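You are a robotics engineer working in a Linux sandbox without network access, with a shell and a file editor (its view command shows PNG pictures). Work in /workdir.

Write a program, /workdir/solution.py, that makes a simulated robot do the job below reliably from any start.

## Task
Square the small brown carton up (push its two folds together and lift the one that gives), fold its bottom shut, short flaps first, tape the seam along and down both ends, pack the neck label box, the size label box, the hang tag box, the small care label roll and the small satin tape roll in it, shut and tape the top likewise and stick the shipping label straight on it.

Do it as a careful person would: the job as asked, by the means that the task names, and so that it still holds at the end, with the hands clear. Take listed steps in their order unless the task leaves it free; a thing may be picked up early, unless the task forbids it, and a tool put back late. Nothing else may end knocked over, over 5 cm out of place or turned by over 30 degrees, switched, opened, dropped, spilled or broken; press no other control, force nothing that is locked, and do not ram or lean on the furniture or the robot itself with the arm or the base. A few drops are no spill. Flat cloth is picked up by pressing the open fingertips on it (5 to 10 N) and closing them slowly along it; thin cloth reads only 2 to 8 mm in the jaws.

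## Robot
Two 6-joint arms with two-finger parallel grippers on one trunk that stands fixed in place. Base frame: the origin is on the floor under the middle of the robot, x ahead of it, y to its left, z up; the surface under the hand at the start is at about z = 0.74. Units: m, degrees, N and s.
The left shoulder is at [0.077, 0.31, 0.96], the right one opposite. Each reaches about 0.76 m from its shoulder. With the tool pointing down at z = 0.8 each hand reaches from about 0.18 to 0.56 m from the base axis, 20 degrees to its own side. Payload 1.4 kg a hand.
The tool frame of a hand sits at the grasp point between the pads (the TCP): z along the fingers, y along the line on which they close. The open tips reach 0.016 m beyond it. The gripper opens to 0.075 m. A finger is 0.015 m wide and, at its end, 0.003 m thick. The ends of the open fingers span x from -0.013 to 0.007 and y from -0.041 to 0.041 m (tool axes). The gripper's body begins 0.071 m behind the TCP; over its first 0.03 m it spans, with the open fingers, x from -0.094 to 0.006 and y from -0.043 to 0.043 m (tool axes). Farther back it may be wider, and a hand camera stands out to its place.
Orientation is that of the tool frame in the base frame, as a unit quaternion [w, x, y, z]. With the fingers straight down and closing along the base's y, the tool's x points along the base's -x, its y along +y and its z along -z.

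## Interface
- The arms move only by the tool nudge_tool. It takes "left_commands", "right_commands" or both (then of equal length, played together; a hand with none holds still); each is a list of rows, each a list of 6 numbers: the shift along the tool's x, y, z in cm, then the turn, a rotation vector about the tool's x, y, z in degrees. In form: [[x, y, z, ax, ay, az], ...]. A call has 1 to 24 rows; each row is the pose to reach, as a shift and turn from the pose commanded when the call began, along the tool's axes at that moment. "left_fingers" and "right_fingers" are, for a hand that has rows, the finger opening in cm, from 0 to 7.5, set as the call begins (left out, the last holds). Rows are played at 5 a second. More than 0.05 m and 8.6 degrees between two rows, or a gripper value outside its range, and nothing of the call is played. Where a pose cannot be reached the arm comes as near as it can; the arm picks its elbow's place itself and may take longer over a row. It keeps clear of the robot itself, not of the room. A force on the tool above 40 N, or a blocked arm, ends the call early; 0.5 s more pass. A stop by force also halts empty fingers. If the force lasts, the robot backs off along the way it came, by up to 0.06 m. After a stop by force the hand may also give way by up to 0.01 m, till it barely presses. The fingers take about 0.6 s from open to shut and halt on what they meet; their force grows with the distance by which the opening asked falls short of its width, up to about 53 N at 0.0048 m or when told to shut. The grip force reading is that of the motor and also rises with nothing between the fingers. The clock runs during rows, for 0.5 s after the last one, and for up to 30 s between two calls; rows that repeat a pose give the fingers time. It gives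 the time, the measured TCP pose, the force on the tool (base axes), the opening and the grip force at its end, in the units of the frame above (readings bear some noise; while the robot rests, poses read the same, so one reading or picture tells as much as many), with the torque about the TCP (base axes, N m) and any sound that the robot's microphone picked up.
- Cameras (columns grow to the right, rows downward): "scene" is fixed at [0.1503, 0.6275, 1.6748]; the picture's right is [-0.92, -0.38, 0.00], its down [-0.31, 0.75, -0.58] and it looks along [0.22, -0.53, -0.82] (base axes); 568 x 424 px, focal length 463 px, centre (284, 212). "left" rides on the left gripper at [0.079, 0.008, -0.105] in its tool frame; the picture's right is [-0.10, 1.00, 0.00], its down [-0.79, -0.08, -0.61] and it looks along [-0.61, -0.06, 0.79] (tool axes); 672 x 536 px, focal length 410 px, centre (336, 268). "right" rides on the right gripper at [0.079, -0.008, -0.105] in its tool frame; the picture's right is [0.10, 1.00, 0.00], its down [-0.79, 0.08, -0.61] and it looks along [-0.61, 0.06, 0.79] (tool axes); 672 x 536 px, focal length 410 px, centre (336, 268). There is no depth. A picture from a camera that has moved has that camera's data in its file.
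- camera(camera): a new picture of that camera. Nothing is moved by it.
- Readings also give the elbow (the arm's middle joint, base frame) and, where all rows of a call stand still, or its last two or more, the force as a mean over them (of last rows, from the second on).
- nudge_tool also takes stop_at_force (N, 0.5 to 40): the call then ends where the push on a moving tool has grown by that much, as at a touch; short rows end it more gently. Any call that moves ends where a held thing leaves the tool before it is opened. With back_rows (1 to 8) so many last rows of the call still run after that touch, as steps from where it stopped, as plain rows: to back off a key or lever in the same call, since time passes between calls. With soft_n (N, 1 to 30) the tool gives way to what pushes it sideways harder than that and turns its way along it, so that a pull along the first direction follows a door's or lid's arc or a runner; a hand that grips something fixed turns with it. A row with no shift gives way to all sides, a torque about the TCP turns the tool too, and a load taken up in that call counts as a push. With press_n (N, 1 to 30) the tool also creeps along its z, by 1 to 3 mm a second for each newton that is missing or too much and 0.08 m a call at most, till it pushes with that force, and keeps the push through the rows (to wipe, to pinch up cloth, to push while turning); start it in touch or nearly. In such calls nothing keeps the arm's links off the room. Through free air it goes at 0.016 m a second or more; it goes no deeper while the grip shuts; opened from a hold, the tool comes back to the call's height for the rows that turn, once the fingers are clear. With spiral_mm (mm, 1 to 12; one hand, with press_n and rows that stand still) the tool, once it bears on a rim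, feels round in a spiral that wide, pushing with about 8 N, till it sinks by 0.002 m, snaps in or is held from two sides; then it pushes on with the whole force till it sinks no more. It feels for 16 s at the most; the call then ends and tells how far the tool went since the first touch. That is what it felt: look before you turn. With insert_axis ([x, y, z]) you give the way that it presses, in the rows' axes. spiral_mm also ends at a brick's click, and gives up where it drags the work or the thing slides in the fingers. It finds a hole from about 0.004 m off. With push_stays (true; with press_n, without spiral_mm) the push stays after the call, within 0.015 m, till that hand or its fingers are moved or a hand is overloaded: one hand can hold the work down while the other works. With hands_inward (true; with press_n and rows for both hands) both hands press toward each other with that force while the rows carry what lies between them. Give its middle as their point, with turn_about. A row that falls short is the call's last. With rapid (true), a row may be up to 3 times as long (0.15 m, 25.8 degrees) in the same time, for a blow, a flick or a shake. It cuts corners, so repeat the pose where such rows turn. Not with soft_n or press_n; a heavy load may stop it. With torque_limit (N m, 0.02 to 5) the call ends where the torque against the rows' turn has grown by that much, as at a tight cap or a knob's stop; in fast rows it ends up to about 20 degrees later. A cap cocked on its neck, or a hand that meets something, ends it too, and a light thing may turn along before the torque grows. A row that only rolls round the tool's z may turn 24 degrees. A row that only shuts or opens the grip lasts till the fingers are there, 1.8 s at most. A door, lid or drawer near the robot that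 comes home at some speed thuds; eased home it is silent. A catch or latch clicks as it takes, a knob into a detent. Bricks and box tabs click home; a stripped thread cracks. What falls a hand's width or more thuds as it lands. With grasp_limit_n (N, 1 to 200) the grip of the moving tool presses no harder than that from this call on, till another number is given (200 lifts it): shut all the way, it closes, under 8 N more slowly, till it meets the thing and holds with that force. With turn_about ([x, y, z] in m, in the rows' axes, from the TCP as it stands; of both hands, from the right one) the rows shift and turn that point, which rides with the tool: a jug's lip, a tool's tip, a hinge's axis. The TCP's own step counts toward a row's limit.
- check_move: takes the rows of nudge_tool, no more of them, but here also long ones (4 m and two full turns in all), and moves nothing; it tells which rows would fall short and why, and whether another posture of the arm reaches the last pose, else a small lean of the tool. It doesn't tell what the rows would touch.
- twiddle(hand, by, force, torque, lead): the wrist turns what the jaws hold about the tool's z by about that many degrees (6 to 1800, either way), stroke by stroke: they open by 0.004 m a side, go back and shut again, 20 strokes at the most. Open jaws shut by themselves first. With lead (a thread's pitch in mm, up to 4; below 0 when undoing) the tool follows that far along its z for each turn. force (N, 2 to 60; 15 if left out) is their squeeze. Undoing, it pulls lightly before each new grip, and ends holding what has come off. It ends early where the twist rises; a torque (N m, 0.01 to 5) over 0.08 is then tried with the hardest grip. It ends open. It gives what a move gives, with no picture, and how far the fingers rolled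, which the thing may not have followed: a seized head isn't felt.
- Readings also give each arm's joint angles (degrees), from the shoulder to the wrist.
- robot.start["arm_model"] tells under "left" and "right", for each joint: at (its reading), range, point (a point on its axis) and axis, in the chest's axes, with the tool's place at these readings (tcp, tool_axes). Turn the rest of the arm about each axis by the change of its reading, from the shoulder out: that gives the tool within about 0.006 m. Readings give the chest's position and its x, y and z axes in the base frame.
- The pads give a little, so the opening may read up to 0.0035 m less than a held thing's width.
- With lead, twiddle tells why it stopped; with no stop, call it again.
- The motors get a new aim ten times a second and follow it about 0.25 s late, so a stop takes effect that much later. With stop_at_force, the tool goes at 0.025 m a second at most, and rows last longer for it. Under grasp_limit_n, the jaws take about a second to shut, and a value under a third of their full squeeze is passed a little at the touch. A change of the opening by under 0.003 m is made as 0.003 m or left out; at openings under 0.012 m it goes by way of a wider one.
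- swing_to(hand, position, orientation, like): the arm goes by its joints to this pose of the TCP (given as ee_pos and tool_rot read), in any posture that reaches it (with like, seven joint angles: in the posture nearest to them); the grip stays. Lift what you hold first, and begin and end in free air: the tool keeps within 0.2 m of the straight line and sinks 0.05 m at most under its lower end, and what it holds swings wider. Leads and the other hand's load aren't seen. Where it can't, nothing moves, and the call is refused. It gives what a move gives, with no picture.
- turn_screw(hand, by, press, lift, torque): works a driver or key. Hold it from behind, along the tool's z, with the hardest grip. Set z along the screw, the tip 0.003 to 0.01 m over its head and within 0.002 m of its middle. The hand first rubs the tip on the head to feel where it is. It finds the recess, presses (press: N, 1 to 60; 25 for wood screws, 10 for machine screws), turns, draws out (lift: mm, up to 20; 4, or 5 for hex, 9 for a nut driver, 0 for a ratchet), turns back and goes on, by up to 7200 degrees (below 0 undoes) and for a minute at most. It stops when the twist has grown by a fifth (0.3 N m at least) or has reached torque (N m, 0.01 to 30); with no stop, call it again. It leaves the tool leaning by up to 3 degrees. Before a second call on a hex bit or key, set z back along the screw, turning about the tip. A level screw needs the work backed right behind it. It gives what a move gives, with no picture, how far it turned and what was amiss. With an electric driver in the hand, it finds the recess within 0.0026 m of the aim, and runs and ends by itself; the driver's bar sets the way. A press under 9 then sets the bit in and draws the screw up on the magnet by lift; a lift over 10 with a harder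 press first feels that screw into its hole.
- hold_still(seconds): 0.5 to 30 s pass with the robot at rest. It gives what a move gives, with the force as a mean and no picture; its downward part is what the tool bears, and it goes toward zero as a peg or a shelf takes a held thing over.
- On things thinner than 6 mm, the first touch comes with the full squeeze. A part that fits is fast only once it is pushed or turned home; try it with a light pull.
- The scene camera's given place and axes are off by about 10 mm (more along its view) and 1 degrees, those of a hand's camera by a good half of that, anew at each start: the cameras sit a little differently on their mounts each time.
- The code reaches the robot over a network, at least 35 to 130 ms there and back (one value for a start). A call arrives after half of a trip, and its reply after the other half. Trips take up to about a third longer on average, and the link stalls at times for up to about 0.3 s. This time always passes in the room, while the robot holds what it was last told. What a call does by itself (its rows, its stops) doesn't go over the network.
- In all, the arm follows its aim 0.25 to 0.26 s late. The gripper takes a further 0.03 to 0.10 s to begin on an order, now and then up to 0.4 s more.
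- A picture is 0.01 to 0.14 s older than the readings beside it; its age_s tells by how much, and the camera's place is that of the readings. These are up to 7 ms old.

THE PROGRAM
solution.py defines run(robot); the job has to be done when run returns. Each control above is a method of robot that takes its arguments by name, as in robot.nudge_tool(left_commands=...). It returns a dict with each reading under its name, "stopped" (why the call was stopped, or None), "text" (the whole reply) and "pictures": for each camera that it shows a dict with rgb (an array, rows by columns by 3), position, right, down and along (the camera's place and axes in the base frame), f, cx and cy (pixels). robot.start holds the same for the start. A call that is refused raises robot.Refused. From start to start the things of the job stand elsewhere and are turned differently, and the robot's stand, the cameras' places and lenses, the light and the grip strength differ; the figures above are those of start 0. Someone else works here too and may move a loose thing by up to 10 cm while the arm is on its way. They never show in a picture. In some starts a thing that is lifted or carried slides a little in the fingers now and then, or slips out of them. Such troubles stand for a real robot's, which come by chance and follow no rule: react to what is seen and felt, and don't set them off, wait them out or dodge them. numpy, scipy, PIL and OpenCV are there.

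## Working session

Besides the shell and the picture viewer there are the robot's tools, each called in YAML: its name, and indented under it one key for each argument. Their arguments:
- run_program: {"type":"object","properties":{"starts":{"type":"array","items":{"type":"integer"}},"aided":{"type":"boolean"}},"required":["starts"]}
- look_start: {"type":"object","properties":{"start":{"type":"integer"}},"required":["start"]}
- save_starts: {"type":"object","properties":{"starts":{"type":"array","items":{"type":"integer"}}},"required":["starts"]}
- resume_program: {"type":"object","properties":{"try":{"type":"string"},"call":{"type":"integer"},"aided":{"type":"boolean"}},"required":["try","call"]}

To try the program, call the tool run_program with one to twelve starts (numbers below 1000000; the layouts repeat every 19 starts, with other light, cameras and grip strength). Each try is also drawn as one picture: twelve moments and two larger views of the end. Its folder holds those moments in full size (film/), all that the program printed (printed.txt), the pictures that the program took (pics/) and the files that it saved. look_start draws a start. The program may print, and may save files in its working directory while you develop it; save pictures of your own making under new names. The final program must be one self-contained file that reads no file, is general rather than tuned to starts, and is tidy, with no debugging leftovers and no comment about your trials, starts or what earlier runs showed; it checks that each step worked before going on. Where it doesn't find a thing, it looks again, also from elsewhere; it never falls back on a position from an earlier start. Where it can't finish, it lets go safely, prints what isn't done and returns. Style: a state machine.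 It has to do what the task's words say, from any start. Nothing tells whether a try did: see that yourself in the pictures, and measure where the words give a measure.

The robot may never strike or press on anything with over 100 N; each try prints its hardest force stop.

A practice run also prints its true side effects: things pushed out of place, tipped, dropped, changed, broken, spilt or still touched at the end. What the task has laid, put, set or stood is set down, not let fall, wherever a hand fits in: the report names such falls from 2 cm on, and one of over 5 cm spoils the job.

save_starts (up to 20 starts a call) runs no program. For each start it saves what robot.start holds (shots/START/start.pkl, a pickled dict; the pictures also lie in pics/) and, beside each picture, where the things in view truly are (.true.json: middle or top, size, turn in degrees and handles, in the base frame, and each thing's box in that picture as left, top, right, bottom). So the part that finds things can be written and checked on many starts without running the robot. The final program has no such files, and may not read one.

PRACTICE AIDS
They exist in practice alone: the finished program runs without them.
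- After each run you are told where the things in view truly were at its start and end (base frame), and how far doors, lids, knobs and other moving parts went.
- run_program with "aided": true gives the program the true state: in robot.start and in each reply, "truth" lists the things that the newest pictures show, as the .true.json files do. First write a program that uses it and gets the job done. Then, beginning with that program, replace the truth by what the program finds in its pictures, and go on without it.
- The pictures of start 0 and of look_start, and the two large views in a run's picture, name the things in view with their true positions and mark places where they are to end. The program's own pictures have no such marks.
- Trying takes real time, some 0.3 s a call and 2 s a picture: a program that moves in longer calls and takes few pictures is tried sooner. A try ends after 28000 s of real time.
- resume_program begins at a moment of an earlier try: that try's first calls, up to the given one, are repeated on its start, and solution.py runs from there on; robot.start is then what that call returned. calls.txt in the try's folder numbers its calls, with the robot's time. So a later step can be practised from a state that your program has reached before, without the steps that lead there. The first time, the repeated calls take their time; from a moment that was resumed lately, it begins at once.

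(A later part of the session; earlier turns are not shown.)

View /workdir/tmp/s0.png

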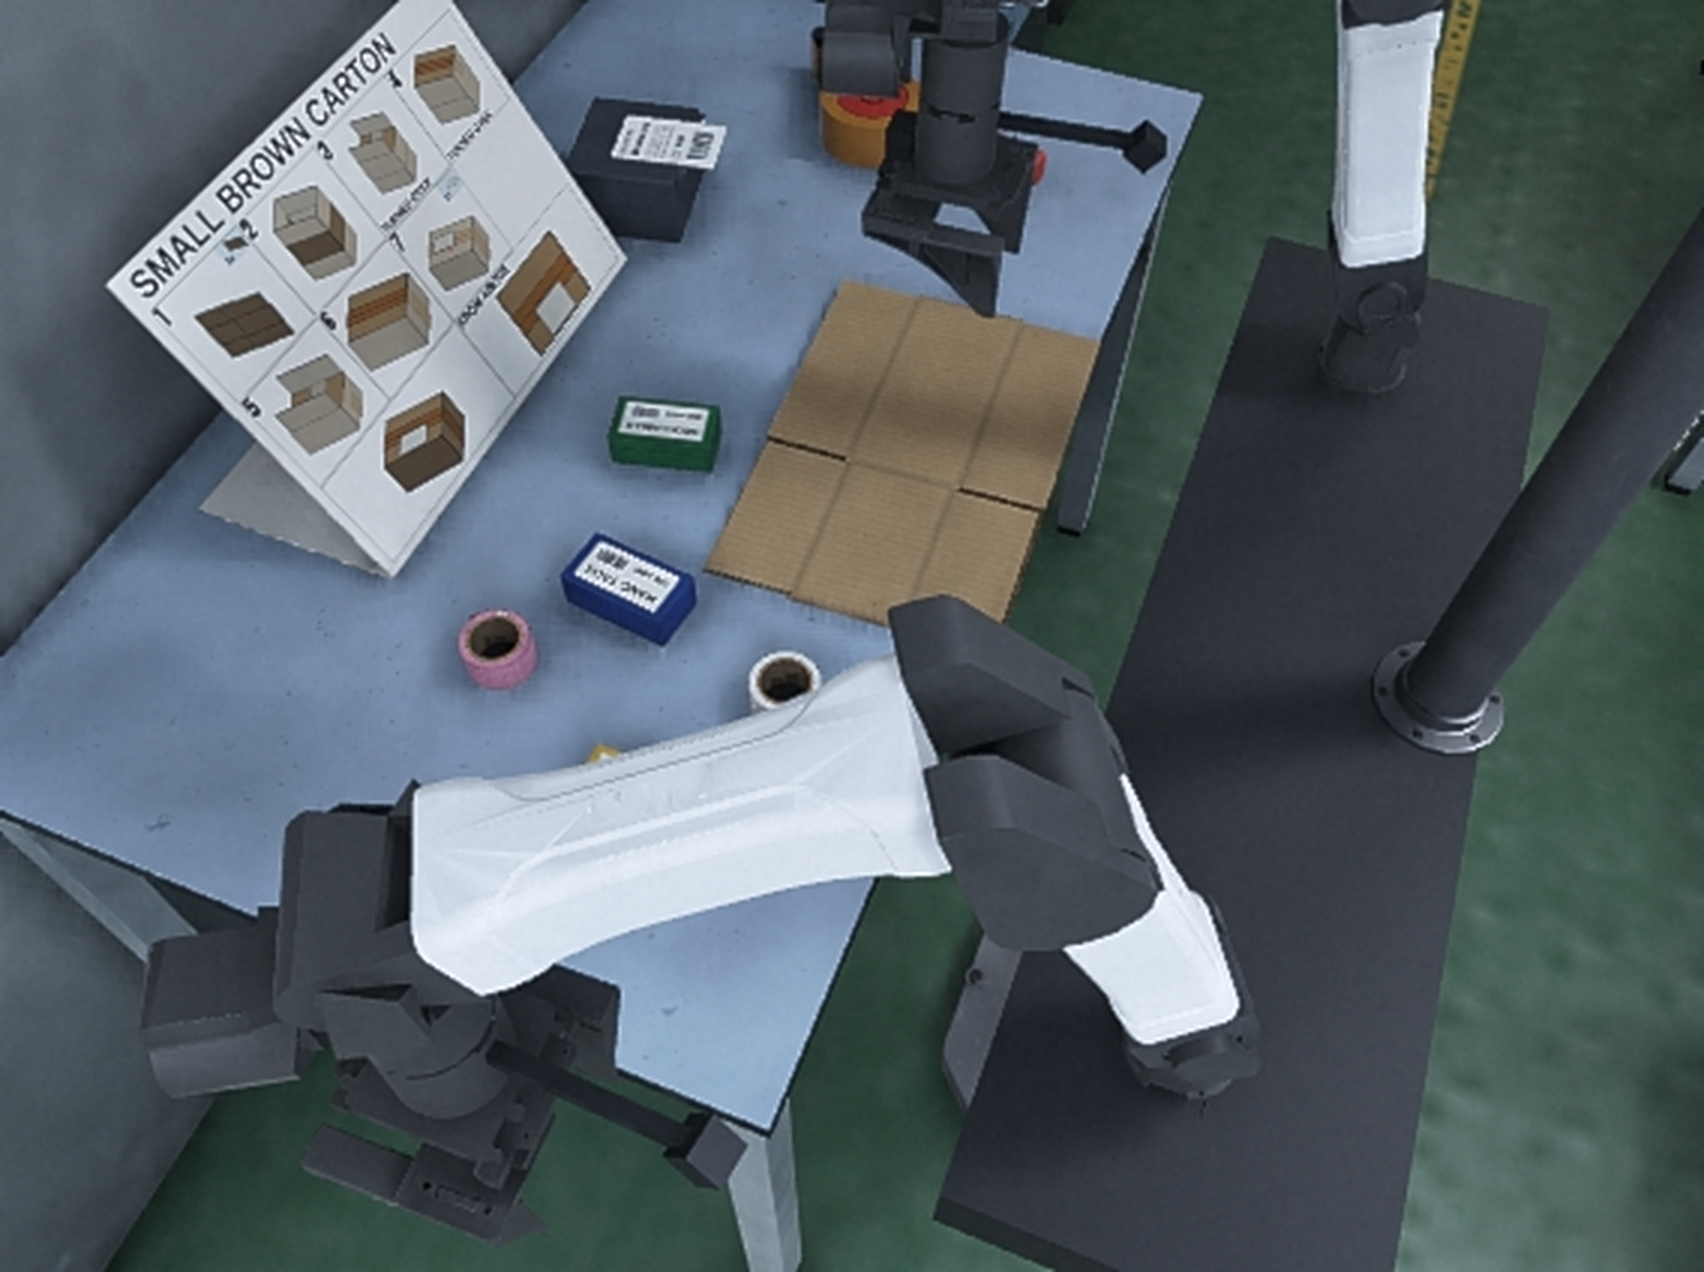

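View /workdir/tmp/m0.png

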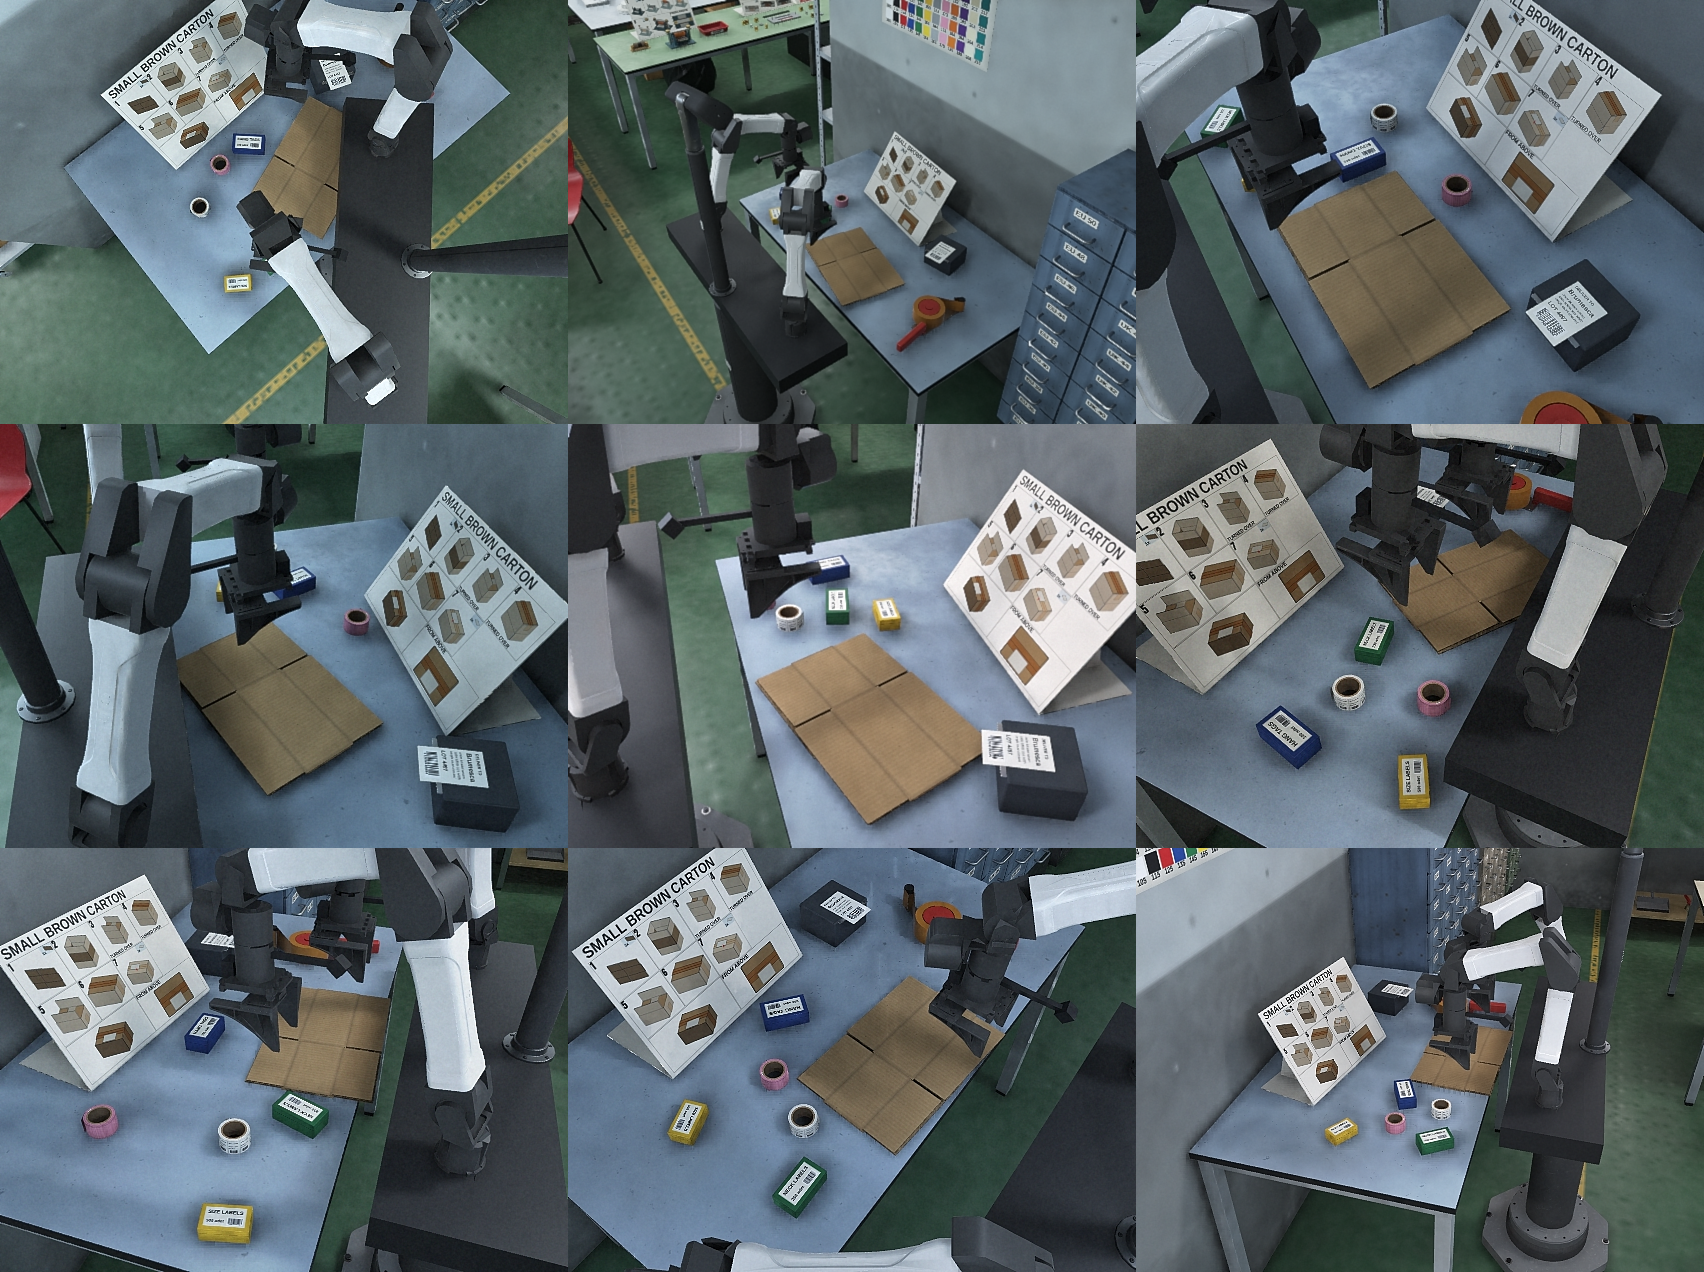

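View /workdir/tmp/m1.png

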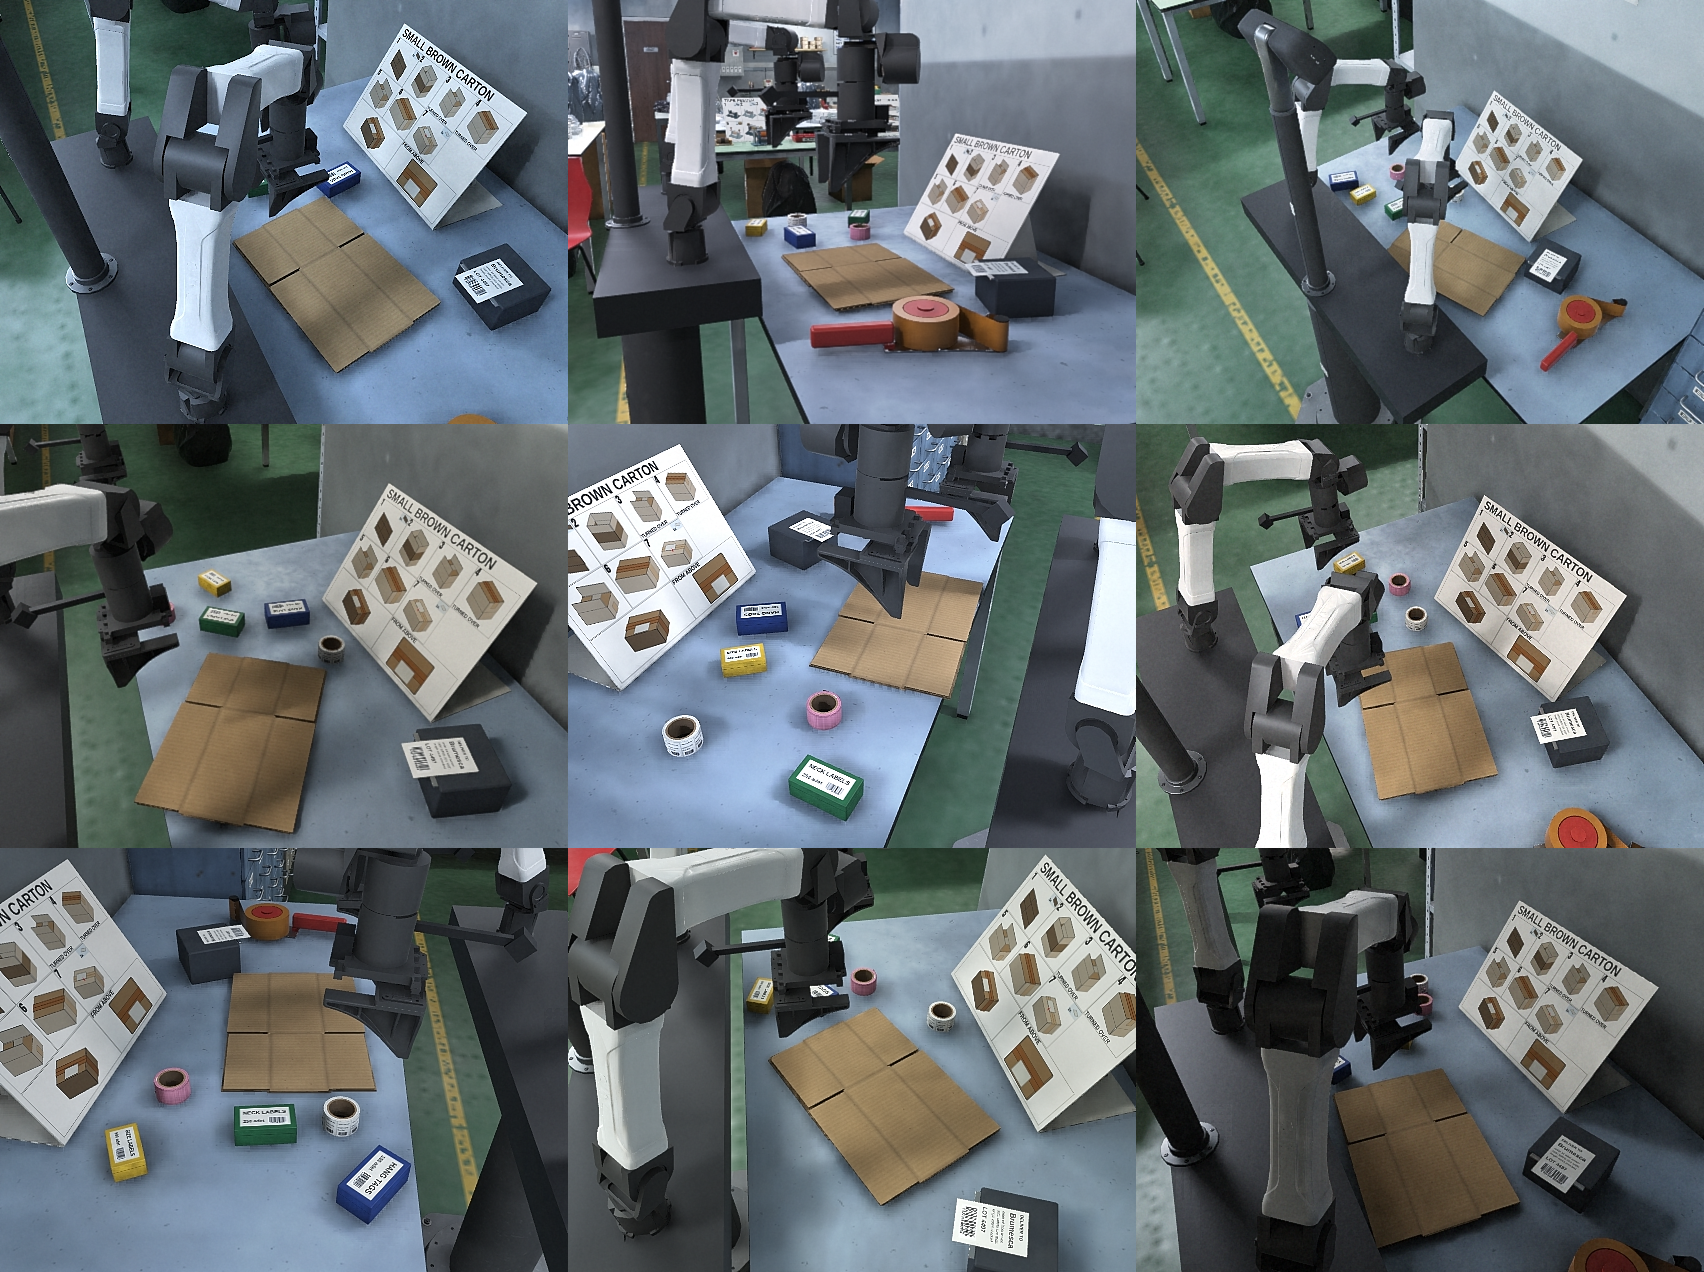

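```bash
cd /workdir; python3 -c "
import json,pickle
names=set()
for s in range(19):
    T={}
    for c in ['scene','left','right']:
        for t in json.load(open(f'shots/{s}/pics/000_{c}.true.json'))['things']:
            T[t['name']]=t; names.add(t['name'])
    d=pickle.load(open(f'shots/{s}/start.pkl','rb'))
    print('==',s,'L',d['left_ee_pos'],'R',d['right_ee_pos'],'chest',d['chest position'], 'cam',d['pictures']['scene']['position'],d['pictures']['scene']['f'],d['pictures']['left']['f'],d['pictures']['right']['f'])
    print('   ', '; '.join(f\"{n[:14]} {t['centre']} {t['yaw']:.0f}\" for n,t in T.items() if 'yaw' in t and 'centre' in t))
print(names)
"; python3 -c "
import json
for t in json.load(open('/workdir/shots/2/pics/000_scene.true.json'))['things']: print(t)
"
```

```text
== 0 L [0.343, 0.5009, 0.9528] R [0.3437, -0.1928, 0.9529] chest [-0.0001, -0.0001, 0.96] cam [0.1503 0.6275 1.6748] 463.4 410.2 410.2
    small brown ca [0.391, -0.098, 0.742] -87; neck label box [0.6, -0.098, 0.757] 15; size label box [0.469, 0.23, 0.755] -1; hang tag box [0.553, 0.065, 0.758] -7; small care lab [0.398, 0.107, 0.756] 32; small satin ta [0.622, 0.155, 0.756] -75; shipping label [0.736, -0.398, 0.815] -77
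== 1 L [0.2733, -0.0033, 0.9563] R [0.2827, -0.4049, 0.9525] chest [0.0, 0.0001, 0.96] cam [0.2902 0.0361 1.7807] 359.7 410.2 410.2
    small brown ca [0.26, -0.195, 0.742] -116; neck label box [0.318, 0.024, 0.757] 42; size label box [0.423, 0.1, 0.755] 9; hang tag box [0.432, -0.31, 0.758] -178; small care lab [0.555, -0.107, 0.756] -15; small satin ta [0.511, -0.24, 0.756] -67; shipping label [0.194, -0.531, 0.815] -156; label feeder [0.208, -0.561, 0.777] -156
== 2 L [0.3692, 0.3086, 0.9536] R [0.2696, -0.0313, 0.9533] chest [0.0, -0.0002, 0.96] cam [-0.4857 -1.3844  2.2848] 582.5 410.2 410.2
    small brown ca [0.458, 0.011, 0.742] -100; neck label box [0.515, 0.242, 0.757] 44; size label box [0.348, 0.349, 0.755] -109; hang tag box [0.474, 0.443, 0.758] 141; small care lab [0.388, 0.227, 0.756] -144; small satin ta [0.627, 0.275, 0.756] -70; shipping label [0.703, -0.262, 0.815] -77
== 3 L [0.2452, 0.4801, 1.0158] R [0.2585, -0.0854, 1.0024] chest [0.0001, 0.0, 0.9599] cam [ 0.1682 -0.6002  1.5667] 582.5 410.2 410.2
    small brown ca [0.42, -0.015, 0.742] -90; neck label box [0.3, 0.376, 0.757] -133; size label box [0.315, 0.215, 0.755] 57; hang tag box [0.492, 0.145, 0.758] -1; small care lab [0.595, 0.227, 0.756] 124; small satin ta [0.611, -0.019, 0.756] -65; shipping label [0.583, -0.345, 0.815] -90
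== 4 L [0.3246, 0.3409, 0.9526] R [0.2709, 0.0032, 0.9552] chest [0.0001, -0.0001, 0.96] cam [ 0.1727 -0.6209  1.5015] 532.0 410.2 410.2
    small brown ca [0.296, 0.101, 0.742] -68; size label box [0.303, 0.369, 0.755] -107; hang tag box [0.455, 0.343, 0.758] -160; small care lab [0.424, 0.496, 0.756] 71; small satin ta [0.554, 0.179, 0.756] 5; shipping label [0.551, -0.241, 0.815] -111
== 5 L [0.2813, 0.4413, 1.0115] R [0.2974, -0.1514, 1.0061] chest [-0.0001, -0.0, 0.9601] cam [ 0.2428 -0.7882  1.4361] 537.4 410.2 410.2
    small brown ca [0.444, -0.13, 0.742] -74; neck label box [0.505, 0.1, 0.757] 74; size label box [0.597, 0.041, 0.755] -98; hang tag box [0.528, 0.247, 0.758] 2; small care lab [0.397, 0.094, 0.756] -67; small satin ta [0.359, 0.185, 0.756] -109; shipping label [0.627, -0.404, 0.815] -117
== 6 L [0.2827, 0.28, 1.0103] R [0.27, -0.0089, 0.9556] chest [-0.0002, 0.0, 0.9598] cam [0.0339 0.7859 1.4804] 523.1 410.2 410.2
    small brown ca [0.339, 0.008, 0.742] -123; neck label box [0.41, 0.203, 0.757] -78; size label box [0.212, 0.432, 0.755] -60; hang tag box [0.427, 0.453, 0.758] -14; small care lab [0.389, 0.331, 0.756] -14; small satin ta [0.252, 0.277, 0.756] 135; shipping label [0.502, -0.223, 0.815] -92
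== 7 L [0.3431, 0.1973, 0.9535] R [0.2664, -0.0417, 0.9542] chest [0.0, -0.0001, 0.9602] cam [0.1504 0.8565 1.4344] 534.6 410.2 410.2
    small brown ca [0.335, -0.004, 0.742] -87; neck label box [0.322, 0.181, 0.757] -19; size label box [0.365, 0.431, 0.755] -167; hang tag box [0.584, 0.002, 0.758] -90; small care lab [0.416, 0.265, 0.756] -94; small satin ta [0.654, 0.303, 0.756] -13; shipping label [0.667, -0.318, 0.815] -88
== 8 L [0.2691, 0.4567, 0.9514] R [0.3049, -0.1325, 0.9534] chest [0.0001, -0.0, 0.9599] cam [0.1313 0.4827 1.7084] 582.5 410.2 410.2
    small brown ca [0.472, -0.066, 0.742] -94; neck label box [0.448, 0.207, 0.757] -88; size label box [0.697, 0.232, 0.755] 112; hang tag box [0.726, -0.075, 0.758] 53; small care lab [0.528, 0.102, 0.756] 179; small satin ta [0.64, 0.057, 0.756] 59; shipping label [0.786, -0.368, 0.815] -92
== 9 L [0.271, 0.2913, 0.9527] R [0.2694, -0.0043, 0.9547] chest [0.0002, 0.0001, 0.96] cam [0.0587 1.5287 1.7822] 582.5 410.2 410.2
    small brown ca [0.348, 0.054, 0.742] -92; neck label box [0.33, 0.415, 0.757] -146; size label box [0.58, 0.444, 0.755] -122; hang tag box [0.463, 0.244, 0.758] 116; small care lab [0.346, 0.282, 0.756] -72; small satin ta [0.451, 0.374, 0.756] -168; shipping label [0.646, -0.269, 0.815] -98
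== 10 L [0.3497, 0.1859, 0.9524] R [0.2673, -0.0421, 0.9543] chest [-0.0002, 0.0, 0.9599] cam [ 0.0507 -0.6225  1.5434] 483.0 410.2 410.2
    small brown ca [0.367, -0.033, 0.742] -82; neck label box [0.343, 0.209, 0.757] 81; size label box [0.221, 0.184, 0.755] -72; hang tag box [0.524, 0.115, 0.758] -171; small satin ta [0.487, 0.372, 0.756] 29; shipping label [0.597, -0.297, 0.815] -93
== 11 L [0.2974, 0.1496, 1.0042] R [0.2687, -0.4545, 1.0147] chest [0.0001, -0.0001, 0.96] cam [ 0.0214 -1.2983  1.1665] 582.5 410.2 410.2
    small brown ca [0.417, -0.082, 0.742] -86; neck label box [0.559, 0.243, 0.757] 61; size label box [0.266, 0.254, 0.755] -112; hang tag box [0.353, 0.115, 0.758] 98; small care lab [0.385, 0.277, 0.756] 178; small satin ta [0.517, 0.112, 0.756] 46; shipping label [0.599, -0.407, 0.815] -103; red tape gun [0.382, -0.491, 0.769] -11
== 12 L [0.3549, 0.2888, 0.9529] R [0.2696, -0.0392, 0.9979] chest [-0.0, 0.0001, 0.9599] cam [-0.3861 -0.9284  2.0511] 582.5 410.2 410.2
    small brown ca [0.323, 0.005, 0.742] -71; neck label box [0.346, 0.199, 0.757] 178; size label box [0.284, 0.325, 0.755] 1; hang tag box [0.265, 0.418, 0.758] 157; small care lab [0.53, 0.146, 0.756] 29; small satin ta [0.44, 0.352, 0.756] -160; shipping label [0.514, -0.287, 0.815] -72
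== 13 L [0.2705, 0.577, 0.9534] R [0.2698, -0.0285, 0.953] chest [0.0, -0.0001, 0.9601] cam [ 0.2962 -0.6474  1.4851] 521.0 410.2 410.2
    neck label box [0.485, 0.262, 0.757] 143; size label box [0.506, 0.419, 0.755] 114; hang tag box [0.628, 0.239, 0.758] 171; small care lab [0.674, 0.095, 0.756] -109; small satin ta [0.366, 0.339, 0.756] 92; shipping label [0.698, -0.251, 0.815] -104
== 14 L [0.3239, 0.2302, 1.0164] R [0.2604, -0.0773, 0.9841] chest [0.0, -0.0, 0.96] cam [0.1857 0.7678 1.3792] 544.4 410.2 410.2
    small brown ca [0.399, 0.006, 0.742] -87; neck label box [0.381, 0.353, 0.757] 173; size label box [0.625, 0.164, 0.755] -144; hang tag box [0.655, 0.045, 0.758] 31; small care lab [0.618, 0.35, 0.756] -60; small satin ta [0.444, 0.221, 0.756] -117; shipping label [0.671, -0.231, 0.815] -107
== 15 L [0.3555, 0.3571, 0.9531] R [0.2693, -0.0003, 0.9547] chest [-0.0, -0.0, 0.9598] cam [ 0.1406 -0.6247  1.8886] 582.5 410.2 410.2
    small brown ca [0.461, 0.053, 0.742] -103; neck label box [0.448, 0.319, 0.757] -94; size label box [0.476, 0.48, 0.755] 13; hang tag box [0.326, 0.325, 0.758] -5; small care lab [0.556, 0.227, 0.756] -81; small satin ta [0.567, 0.353, 0.756] -72; shipping label [0.673, -0.211, 0.815] -105
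== 16 L [0.3309, 0.2203, 0.9769] R [0.3222, -0.0853, 0.9536] chest [0.0001, 0.0001, 0.96] cam [0.4096 0.7351 1.3312] 539.5 410.2 410.2
    small brown ca [0.468, -0.025, 0.742] -83; neck label box [0.498, 0.177, 0.757] -170; size label box [0.685, 0.249, 0.755] 117; hang tag box [0.341, 0.269, 0.758] 54; small care lab [0.387, 0.146, 0.756] -14; small satin ta [0.656, 0.108, 0.756] 9; shipping label [0.652, -0.319, 0.815] -63
== 17 L [0.342, 0.1899, 0.9523] R [0.2664, -0.0614, 0.9747] chest [0.0001, 0.0001, 0.9601] cam [ 0.2919 -0.6816  1.5519] 563.3 410.2 410.2
    small brown ca [0.385, 0.005, 0.742] -64; neck label box [0.358, 0.337, 0.757] -123; size label box [0.224, 0.212, 0.755] -110; hang tag box [0.329, 0.198, 0.758] -53; small care lab [0.574, 0.1, 0.756] -126; small satin ta [0.436, 0.224, 0.756] -14; shipping label [0.522, -0.364, 0.815] -112
== 18 L [0.2083, 0.5142, 0.9785] R [0.2694, -0.0089, 0.9545] chest [-0.0001, 0.0, 0.96] cam [ 0.0778 -0.5917  1.4704] 478.2 410.2 410.2
    small brown ca [0.331, 0.002, 0.742] -96; neck label box [0.385, 0.38, 0.757] 164; size label box [0.411, 0.23, 0.755] 143; hang tag box [0.237, 0.204, 0.758] -70; small care lab [0.559, 0.418, 0.756] -103; small satin ta [0.525, 0.324, 0.756] 172; shipping label [0.507, -0.265, 0.815] -68
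{'small satin tape roll', 'small brown carton right top flap', 'small brown carton back bottom flap', 'small brown carton', 'neck label box', 'small brown carton right bottom flap', 'size label box', 'small brown carton left bottom flap', 'small care label roll', 'small brown carton inside', 'small brown carton left top flap', 'shipping label', 'small brown carton right wall', 'hang tag box', 'small brown carton back wall', 'small brown carton front bottom flap', 'small brown carton left wall', 'label feeder', 'red tape gun', 'small brown carton back top flap', 'small brown carton front top flap'}
{'name': 'small brown carton', 'centre': [0.458, 0.011, 0.742], 'size': [0.22, 0.101, 0.004], 'yaw': -100.0, 'tilt': 0, 'foot_top_z': [0.74, 0.743]}
{'name': 'neck label box', 'centre': [0.515, 0.242, 0.757], 'size': [0.09, 0.05, 0.034], 'yaw': 44.0, 'tilt': 0, 'foot_top_z': [0.74, 0.774], 'box': [253, 205, 264, 224]}
{'name': 'small brown carton inside', 'top': [0.414, 0.019, 0.818], 'size': [0.208, 0.138], 'yaw': -100.0}
{'name': 'size label box', 'centre': [0.348, 0.349, 0.755], 'size': [0.075, 0.045, 0.03], 'yaw': -109.0, 'tilt': 0, 'foot_top_z': [0.74, 0.77], 'box': [201, 207, 212, 225]}
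{'name': 'hang tag box', 'centre': [0.474, 0.443, 0.758], 'size': [0.095, 0.052, 0.036], 'yaw': 141.0, 'tilt': 0, 'foot_top_z': [0.74, 0.776], 'box': [211, 187, 215, 200]}
{'name': 'small care label roll', 'centre': [0.388, 0.227, 0.756], 'size': [0.055, 0.056, 0.032], 'yaw': -144.0, 'tilt': 0, 'foot_top_z': [0.74, 0.772]}
{'name': 'small satin tape roll', 'centre': [0.627, 0.275, 0.756], 'size': [0.055, 0.056, 0.032], 'yaw': -70.0, 'tilt': 0, 'foot_top_z': [0.74, 0.772], 'box': [267, 194, 281, 208]}
{'name': 'shipping label', 'centre': [0.703, -0.262, 0.815], 'size': [0.064, 0.1, 0.0], 'yaw': -77.0, 'tilt': 0, 'foot_top_z': [0.814, 0.816], 'box': [357, 242, 387, 263]}
{'name': 'small brown carton back bottom flap', 'centre': [0.344, -0.12, 0.751], 'handles': [[0.308, -0.15, 0.751]], 'moves': 'turns', 'axis': [-0.18, -0.98, 0.0], 'pivot': [0.381, -0.127, 0.751], 'now': 0.0, 'shut_open': [90.0, 0.0], 'box': [250, 261, 293, 306]}
{'name': 'small brown carton front bottom flap', 'centre': [0.37, 0.027, 0.742], 'handles': [[0.347, 0.067, 0.742]], 'moves': 'turns', 'axis': [0.18, 0.98, 0.0], 'pivot': [0.408, 0.02, 0.742], 'now': 0.0, 'shut_open': [90.0, 0.0], 'box': [238, 247, 268, 280]}
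{'name': 'small brown carton left bottom flap', 'centre': [0.38, 0.061, 0.748], 'handles': [[0.347, 0.043, 0.749]], 'moves': 'turns', 'axis': [-0.18, -0.98, 0.03], 'pivot': [0.418, 0.054, 0.748], 'now': 0.0, 'shut_open': [90.0, 0.0], 'box': [238, 239, 269, 266]}
{'name': 'small brown carton back wall', 'centre': [0.431, -0.136, 0.751], 'moves': 'turns', 'axis': [-0.98, 0.18, 0.0], 'pivot': [0.412, -0.244, 0.749], 'now': 178.0, 'shut_open': [90.0, 0.0], 'box': [269, 253, 320, 300]}
{'name': 'small brown carton left wall', 'centre': [0.464, 0.046, 0.748], 'moves': 'turns', 'axis': [-0.98, 0.18, 0.0], 'pivot': [0.451, -0.028, 0.749], 'now': 2.0, 'shut_open': [90.0, 0.0], 'box': [254, 232, 291, 260]}
{'name': 'small brown carton back top flap', 'centre': [0.519, -0.152, 0.751], 'handles': [[0.548, -0.157, 0.751]], 'moves': 'turns', 'axis': [0.18, 0.98, 0.0], 'pivot': [0.481, -0.145, 0.751], 'now': 0.0, 'shut_open': [90.0, 0.0], 'box': [293, 248, 337, 290]}
{'name': 'small brown carton front top flap', 'centre': [0.545, -0.004, 0.742], 'handles': [[0.574, -0.009, 0.742]], 'moves': 'turns', 'axis': [-0.18, -0.98, 0.0], 'pivot': [0.508, 0.003, 0.742], 'now': 0.0, 'shut_open': [90.0, 0.0]}
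{'name': 'small brown carton left top flap', 'centre': [0.547, 0.031, 0.748], 'handles': [[0.577, 0.026, 0.748]], 'moves': 'turns', 'axis': [0.18, 0.98, -0.03], 'pivot': [0.51, 0.038, 0.748], 'now': 0.0, 'shut_open': [90.0, 0.0], 'box': [276, 227, 309, 253]}
```

```bash
cd /workdir; python3 -c "
import json,pickle
for s in range(19):
    T={}
    for c in ['scene','left','right']:
        for t in json.load(open(f'shots/{s}/pics/000_{c}.true.json'))['things']:
            T[t['name']]=t
    for n,t in T.items():
        if 'gun' in n or 'feeder' in n or 'right' in n: print(s,t)
    if s in(11,):
        for n,t in T.items(): print('    ',t)
"; python3 -c "
from PIL import Image
im=Image.open('/workdir/shots/11/pics/000_scene.png').crop((220,230,520,380)); im=im.resize((im.width*5,im.height*5),Image.LANCZOS); im.save('/workdir/tmp/a.png')
"
```

```text
1 {'name': 'label feeder', 'centre': [0.208, -0.561, 0.777], 'size': [0.12, 0.118, 0.075], 'yaw': -156.0, 'tilt': 0, 'foot_top_z': [0.74, 0.815], 'box': [0, 0, 206, 90]}
3 {'name': 'small brown carton right bottom flap', 'centre': [0.335, -0.2, 0.744], 'handles': [[0.305, -0.176, 0.744]], 'moves': 'turns', 'axis': [0.0, 1.0, -0.03], 'pivot': [0.373, -0.2, 0.744], 'now': -0.0, 'shut_open': [90.0, 0.0]}
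3 {'name': 'small brown carton right wall', 'centre': [0.42, -0.2, 0.744], 'moves': 'turns', 'axis': [-1.0, 0.0, 0.0], 'pivot': [0.42, -0.125, 0.743], 'now': 2.0, 'shut_open': [90.0, 0.0]}
4 {'name': 'small brown carton right bottom flap', 'centre': [0.285, -0.102, 0.744], 'handles': [[0.248, -0.091, 0.744]], 'moves': 'turns', 'axis': [-0.37, 0.93, -0.03], 'pivot': [0.32, -0.088, 0.744], 'now': -0.0, 'shut_open': [90.0, 0.0]}
4 {'name': 'small brown carton right wall', 'centre': [0.364, -0.071, 0.744], 'moves': 'turns', 'axis': [-0.93, -0.37, 0.0], 'pivot': [0.336, -0.001, 0.743], 'now': 2.0, 'shut_open': [90.0, 0.0]}
5 {'name': 'small brown carton right bottom flap', 'centre': [0.412, -0.331, 0.744], 'handles': [[0.377, -0.316, 0.744]], 'moves': 'turns', 'axis': [-0.27, 0.96, -0.03], 'pivot': [0.449, -0.321, 0.744], 'now': -0.0, 'shut_open': [90.0, 0.0]}
10 {'name': 'small brown carton right bottom flap', 'centre': [0.31, -0.228, 0.744], 'handles': [[0.277, -0.209, 0.744]], 'moves': 'turns', 'axis': [-0.15, 0.99, -0.03], 'pivot': [0.347, -0.223, 0.744], 'now': -0.0, 'shut_open': [90.0, 0.0]}
10 {'name': 'small brown carton right wall', 'centre': [0.394, -0.216, 0.744], 'moves': 'turns', 'axis': [-0.99, -0.15, 0.0], 'pivot': [0.383, -0.142, 0.743], 'now': 2.0, 'shut_open': [90.0, 0.0]}
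11 {'name': 'red tape gun', 'centre': [0.382, -0.491, 0.769], 'size': [0.307, 0.125, 0.058], 'yaw': -11.0, 'tilt': 0, 'foot_top_z': [0.74, 0.798], 'handles': [[0.287, -0.49, 0.769]], 'box': [209, 22, 347, 332]}
11 {'name': 'small brown carton right bottom flap', 'centre': [0.343, -0.272, 0.744], 'handles': [[0.312, -0.25, 0.744]], 'moves': 'turns', 'axis': [-0.06, 1.0, -0.03], 'pivot': [0.382, -0.27, 0.744], 'now': -0.0, 'shut_open': [90.0, 0.0], 'box': [440, 133, 451, 205]}
11 {'name': 'small brown carton right wall', 'centre': [0.428, -0.267, 0.744], 'moves': 'turns', 'axis': [-1.0, -0.06, 0.0], 'pivot': [0.424, -0.192, 0.743], 'now': 2.0, 'shut_open': [90.0, 0.0], 'box': [426, 208, 437, 281]}
     {'name': 'small brown carton', 'centre': [0.417, -0.082, 0.742], 'size': [0.22, 0.101, 0.004], 'yaw': -86.0, 'tilt': 0, 'foot_top_z': [0.74, 0.743]}
     {'name': 'neck label box', 'centre': [0.559, 0.243, 0.757], 'size': [0.09, 0.05, 0.034], 'yaw': 61.0, 'tilt': 0, 'foot_top_z': [0.74, 0.774]}
     {'name': 'small brown carton inside', 'top': [0.372, -0.085, 0.818], 'size': [0.208, 0.138], 'yaw': -86.0}
     {'name': 'size label box', 'centre': [0.266, 0.254, 0.755], 'size': [0.075, 0.045, 0.03], 'yaw': -112.0, 'tilt': 0, 'foot_top_z': [0.74, 0.77]}
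     {'name': 'hang tag box', 'centre': [0.353, 0.115, 0.758], 'size': [0.095, 0.052, 0.036], 'yaw': 98.0, 'tilt': 0, 'foot_top_z': [0.74, 0.776]}
     {'name': 'small care label roll', 'centre': [0.385, 0.277, 0.756], 'size': [0.055, 0.056, 0.032], 'yaw': 178.0, 'tilt': 0, 'foot_top_z': [0.74, 0.772]}
     {'name': 'small satin tape roll', 'centre': [0.517, 0.112, 0.756], 'size': [0.055, 0.056, 0.032], 'yaw': 46.0, 'tilt': 0, 'foot_top_z': [0.74, 0.772]}
     {'name': 'shipping label', 'centre': [0.599, -0.407, 0.815], 'size': [0.064, 0.1, 0.0], 'yaw': -103.0, 'tilt': 0, 'foot_top_z': [0.814, 0.816], 'box': [326, 361, 402, 421]}
     {'name': 'red tape gun', 'centre': [0.382, -0.491, 0.769], 'size': [0.307, 0.125, 0.058], 'yaw': -11.0, 'tilt': 0, 'foot_top_z': [0.74, 0.798], 'handles': [[0.287, -0.49, 0.769]], 'box': [209, 22, 347, 332]}
     {'name': 'small brown carton left bottom flap', 'centre': [0.33, -0.052, 0.748], 'handles': [[0.302, -0.078, 0.749]], 'moves': 'turns', 'axis': [0.06, -1.0, 0.03], 'pivot': [0.368, -0.05, 0.748], 'now': 0.0, 'shut_open': [90.0, 0.0], 'box': [662, 185, 672, 206]}
     {'name': 'small brown carton right bottom flap', 'centre': [0.343, -0.272, 0.744], 'handles': [[0.312, -0.25, 0.744]], 'moves': 'turns', 'axis': [-0.06, 1.0, -0.03], 'pivot': [0.382, -0.27, 0.744], 'now': -0.0, 'shut_open': [90.0, 0.0], 'box': [440, 133, 451, 205]}
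     {'name': 'small brown carton left wall', 'centre': [0.414, -0.047, 0.748], 'moves': 'turns', 'axis': [-1.0, -0.06, 0.0], 'pivot': [0.419, -0.122, 0.749], 'now': 2.0, 'shut_open': [90.0, 0.0], 'box': [624, 204, 672, 280]}
     {'name': 'small brown carton back bottom flap', 'centre': [0.337, -0.237, 0.751], 'handles': [[0.31, -0.275, 0.751]], 'moves': 'turns', 'axis': [0.06, -1.0, 0.0], 'pivot': [0.376, -0.235, 0.751], 'now': 0.0, 'shut_open': [90.0, 0.0], 'box': [441, 125, 672, 208]}
     {'name': 'small brown carton front bottom flap', 'centre': [0.328, -0.088, 0.742], 'handles': [[0.296, -0.054, 0.742]], 'moves': 'turns', 'axis': [-0.06, 1.0, 0.0], 'pivot': [0.366, -0.085, 0.742], 'now': 0.0, 'shut_open': [90.0, 0.0], 'box': [615, 122, 672, 198]}
     {'name': 'small brown carton right wall', 'centre': [0.428, -0.267, 0.744], 'moves': 'turns', 'axis': [-1.0, -0.06, 0.0], 'pivot': [0.424, -0.192, 0.743], 'now': 2.0, 'shut_open': [90.0, 0.0], 'box': [426, 208, 437, 281]}
     {'name': 'small brown carton left top flap', 'centre': [0.499, -0.042, 0.748], 'handles': [[0.529, -0.04, 0.748]], 'moves': 'turns', 'axis': [-0.06, 1.0, -0.03], 'pivot': [0.461, -0.044, 0.748], 'now': 0.0, 'shut_open': [90.0, 0.0], 'box': [600, 278, 672, 328]}
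13 {'name': 'small brown carton right bottom flap', 'centre': [0.313, -0.085, 0.744], 'handles': [[0.3, -0.049, 0.744]], 'moves': 'turns', 'axis': [0.53, 0.85, -0.03], 'pivot': [0.345, -0.105, 0.744], 'now': -0.0, 'shut_open': [90.0, 0.0]}
13 {'name': 'small brown carton right wall', 'centre': [0.385, -0.13, 0.744], 'moves': 'turns', 'axis': [-0.85, 0.53, 0.0], 'pivot': [0.425, -0.066, 0.743], 'now': 2.0, 'shut_open': [90.0, 0.0]}
13 {'name': 'small brown carton right top flap', 'centre': [0.457, -0.175, 0.744], 'handles': [[0.483, -0.19, 0.744]], 'moves': 'turns', 'axis': [-0.53, -0.85, 0.03], 'pivot': [0.425, -0.155, 0.744], 'now': -0.0, 'shut_open': [90.0, 0.0]}
15 {'name': 'small brown carton right wall', 'centre': [0.419, -0.128, 0.744], 'moves': 'turns', 'axis': [-0.97, 0.23, 0.0], 'pivot': [0.436, -0.054, 0.743], 'now': 2.0, 'shut_open': [90.0, 0.0]}
17 {'name': 'small brown carton right bottom flap', 'centre': [0.39, -0.199, 0.744], 'handles': [[0.353, -0.19, 0.744]], 'moves': 'turns', 'axis': [-0.44, 0.9, -0.03], 'pivot': [0.424, -0.182, 0.744], 'now': -0.0, 'shut_open': [90.0, 0.0]}
18 {'name': 'small brown carton right bottom flap', 'centre': [0.226, -0.173, 0.744], 'handles': [[0.199, -0.146, 0.744]], 'moves': 'turns', 'axis': [0.11, 0.99, -0.03], 'pivot': [0.264, -0.177, 0.744], 'now': -0.0, 'shut_open': [90.0, 0.0]}
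```

View /workdir/tmp/a.png

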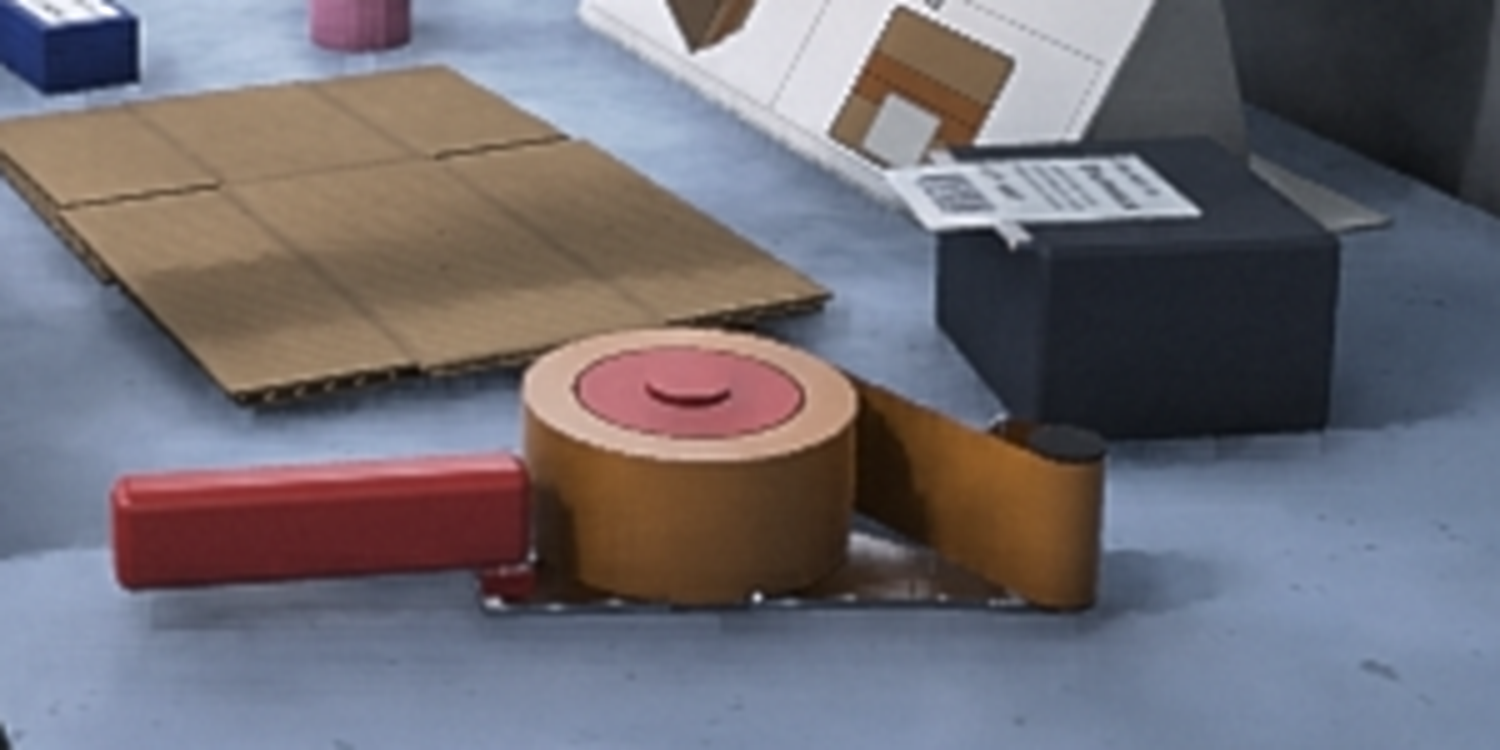

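View /workdir/shots/11/pics/000_right.png

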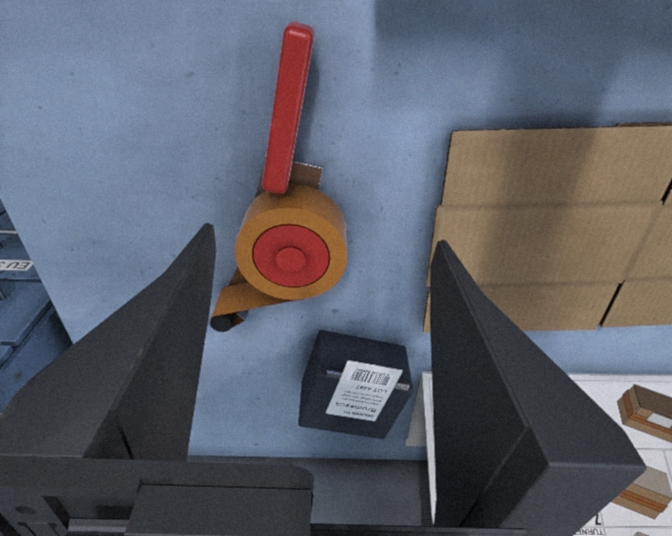

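```bash
mkdir -p /workdir/dev; cd /workdir; cat > solution.py <<'EOF'
import os, sys, time
import numpy as np
def run(robot):
    print(os.getcwd(), os.listdir('.'), sys.version)
    print(os.path.exists('/workdir/dev'), [a for a in dir(robot) if not a.startswith('_')])
    print([k for k in robot.start])
    t=time.time()
    r=robot.nudge_tool(right_commands=[[0,-1*i,0,0,0,0] for i in range(1,11)])
    print(time.time()-t, {k:v for k,v in r.items() if k not in('pictures','truth','text')}, list(r['pictures']))
    print(r['text'])
    print([t['name'] for t in r.get('truth',[])])
    t=time.time()
    r=robot.check_move(right_commands=[[-30,-10,0,0,0,0]])
    print(time.time()-t, r)
    t=time.time()
    r=robot.hold_still(seconds=0.5)
    print(time.time()-t, r['text'], r.get('truth'))
    t=time.time()
    r=robot.camera(camera='scene')
    print(time.time()-t, r['text'], list(r), [t['name'] for t in r.get('truth',[])])
    t=time.time()
    r=robot.nudge_tool(right_commands=[[-3*i,0,0,0,0,0] for i in range(1,13)])
    print(time.time()-t, r['text'])
    r=robot.nudge_tool(right_commands=[[0,0,0,0,0,0]])
    print(time.time()-t, r['text'])
    r=robot.swing_to(hand='right',position=[0.35,-0.35,0.95],orientation=[0,0,1,0])
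    print(time.time()-t, r['text'])
    r=robot.nudge_tool(right_commands=[[0,0,1*i,0,0,0] for i in range(1,24)],right_fingers=0,stop_at_force=10)
    print(time.time()-t, r['text'], r['stopped'])
    r=robot.nudge_tool(right_commands=[[0,0,0,0,0,0]])
    print(time.time()-t, r['text'])
    r=robot.nudge_tool(right_commands=[[0,0,-2,0,0,0]])
    print(time.time()-t, r['text'])
EOF
```

```text
(no output)
```

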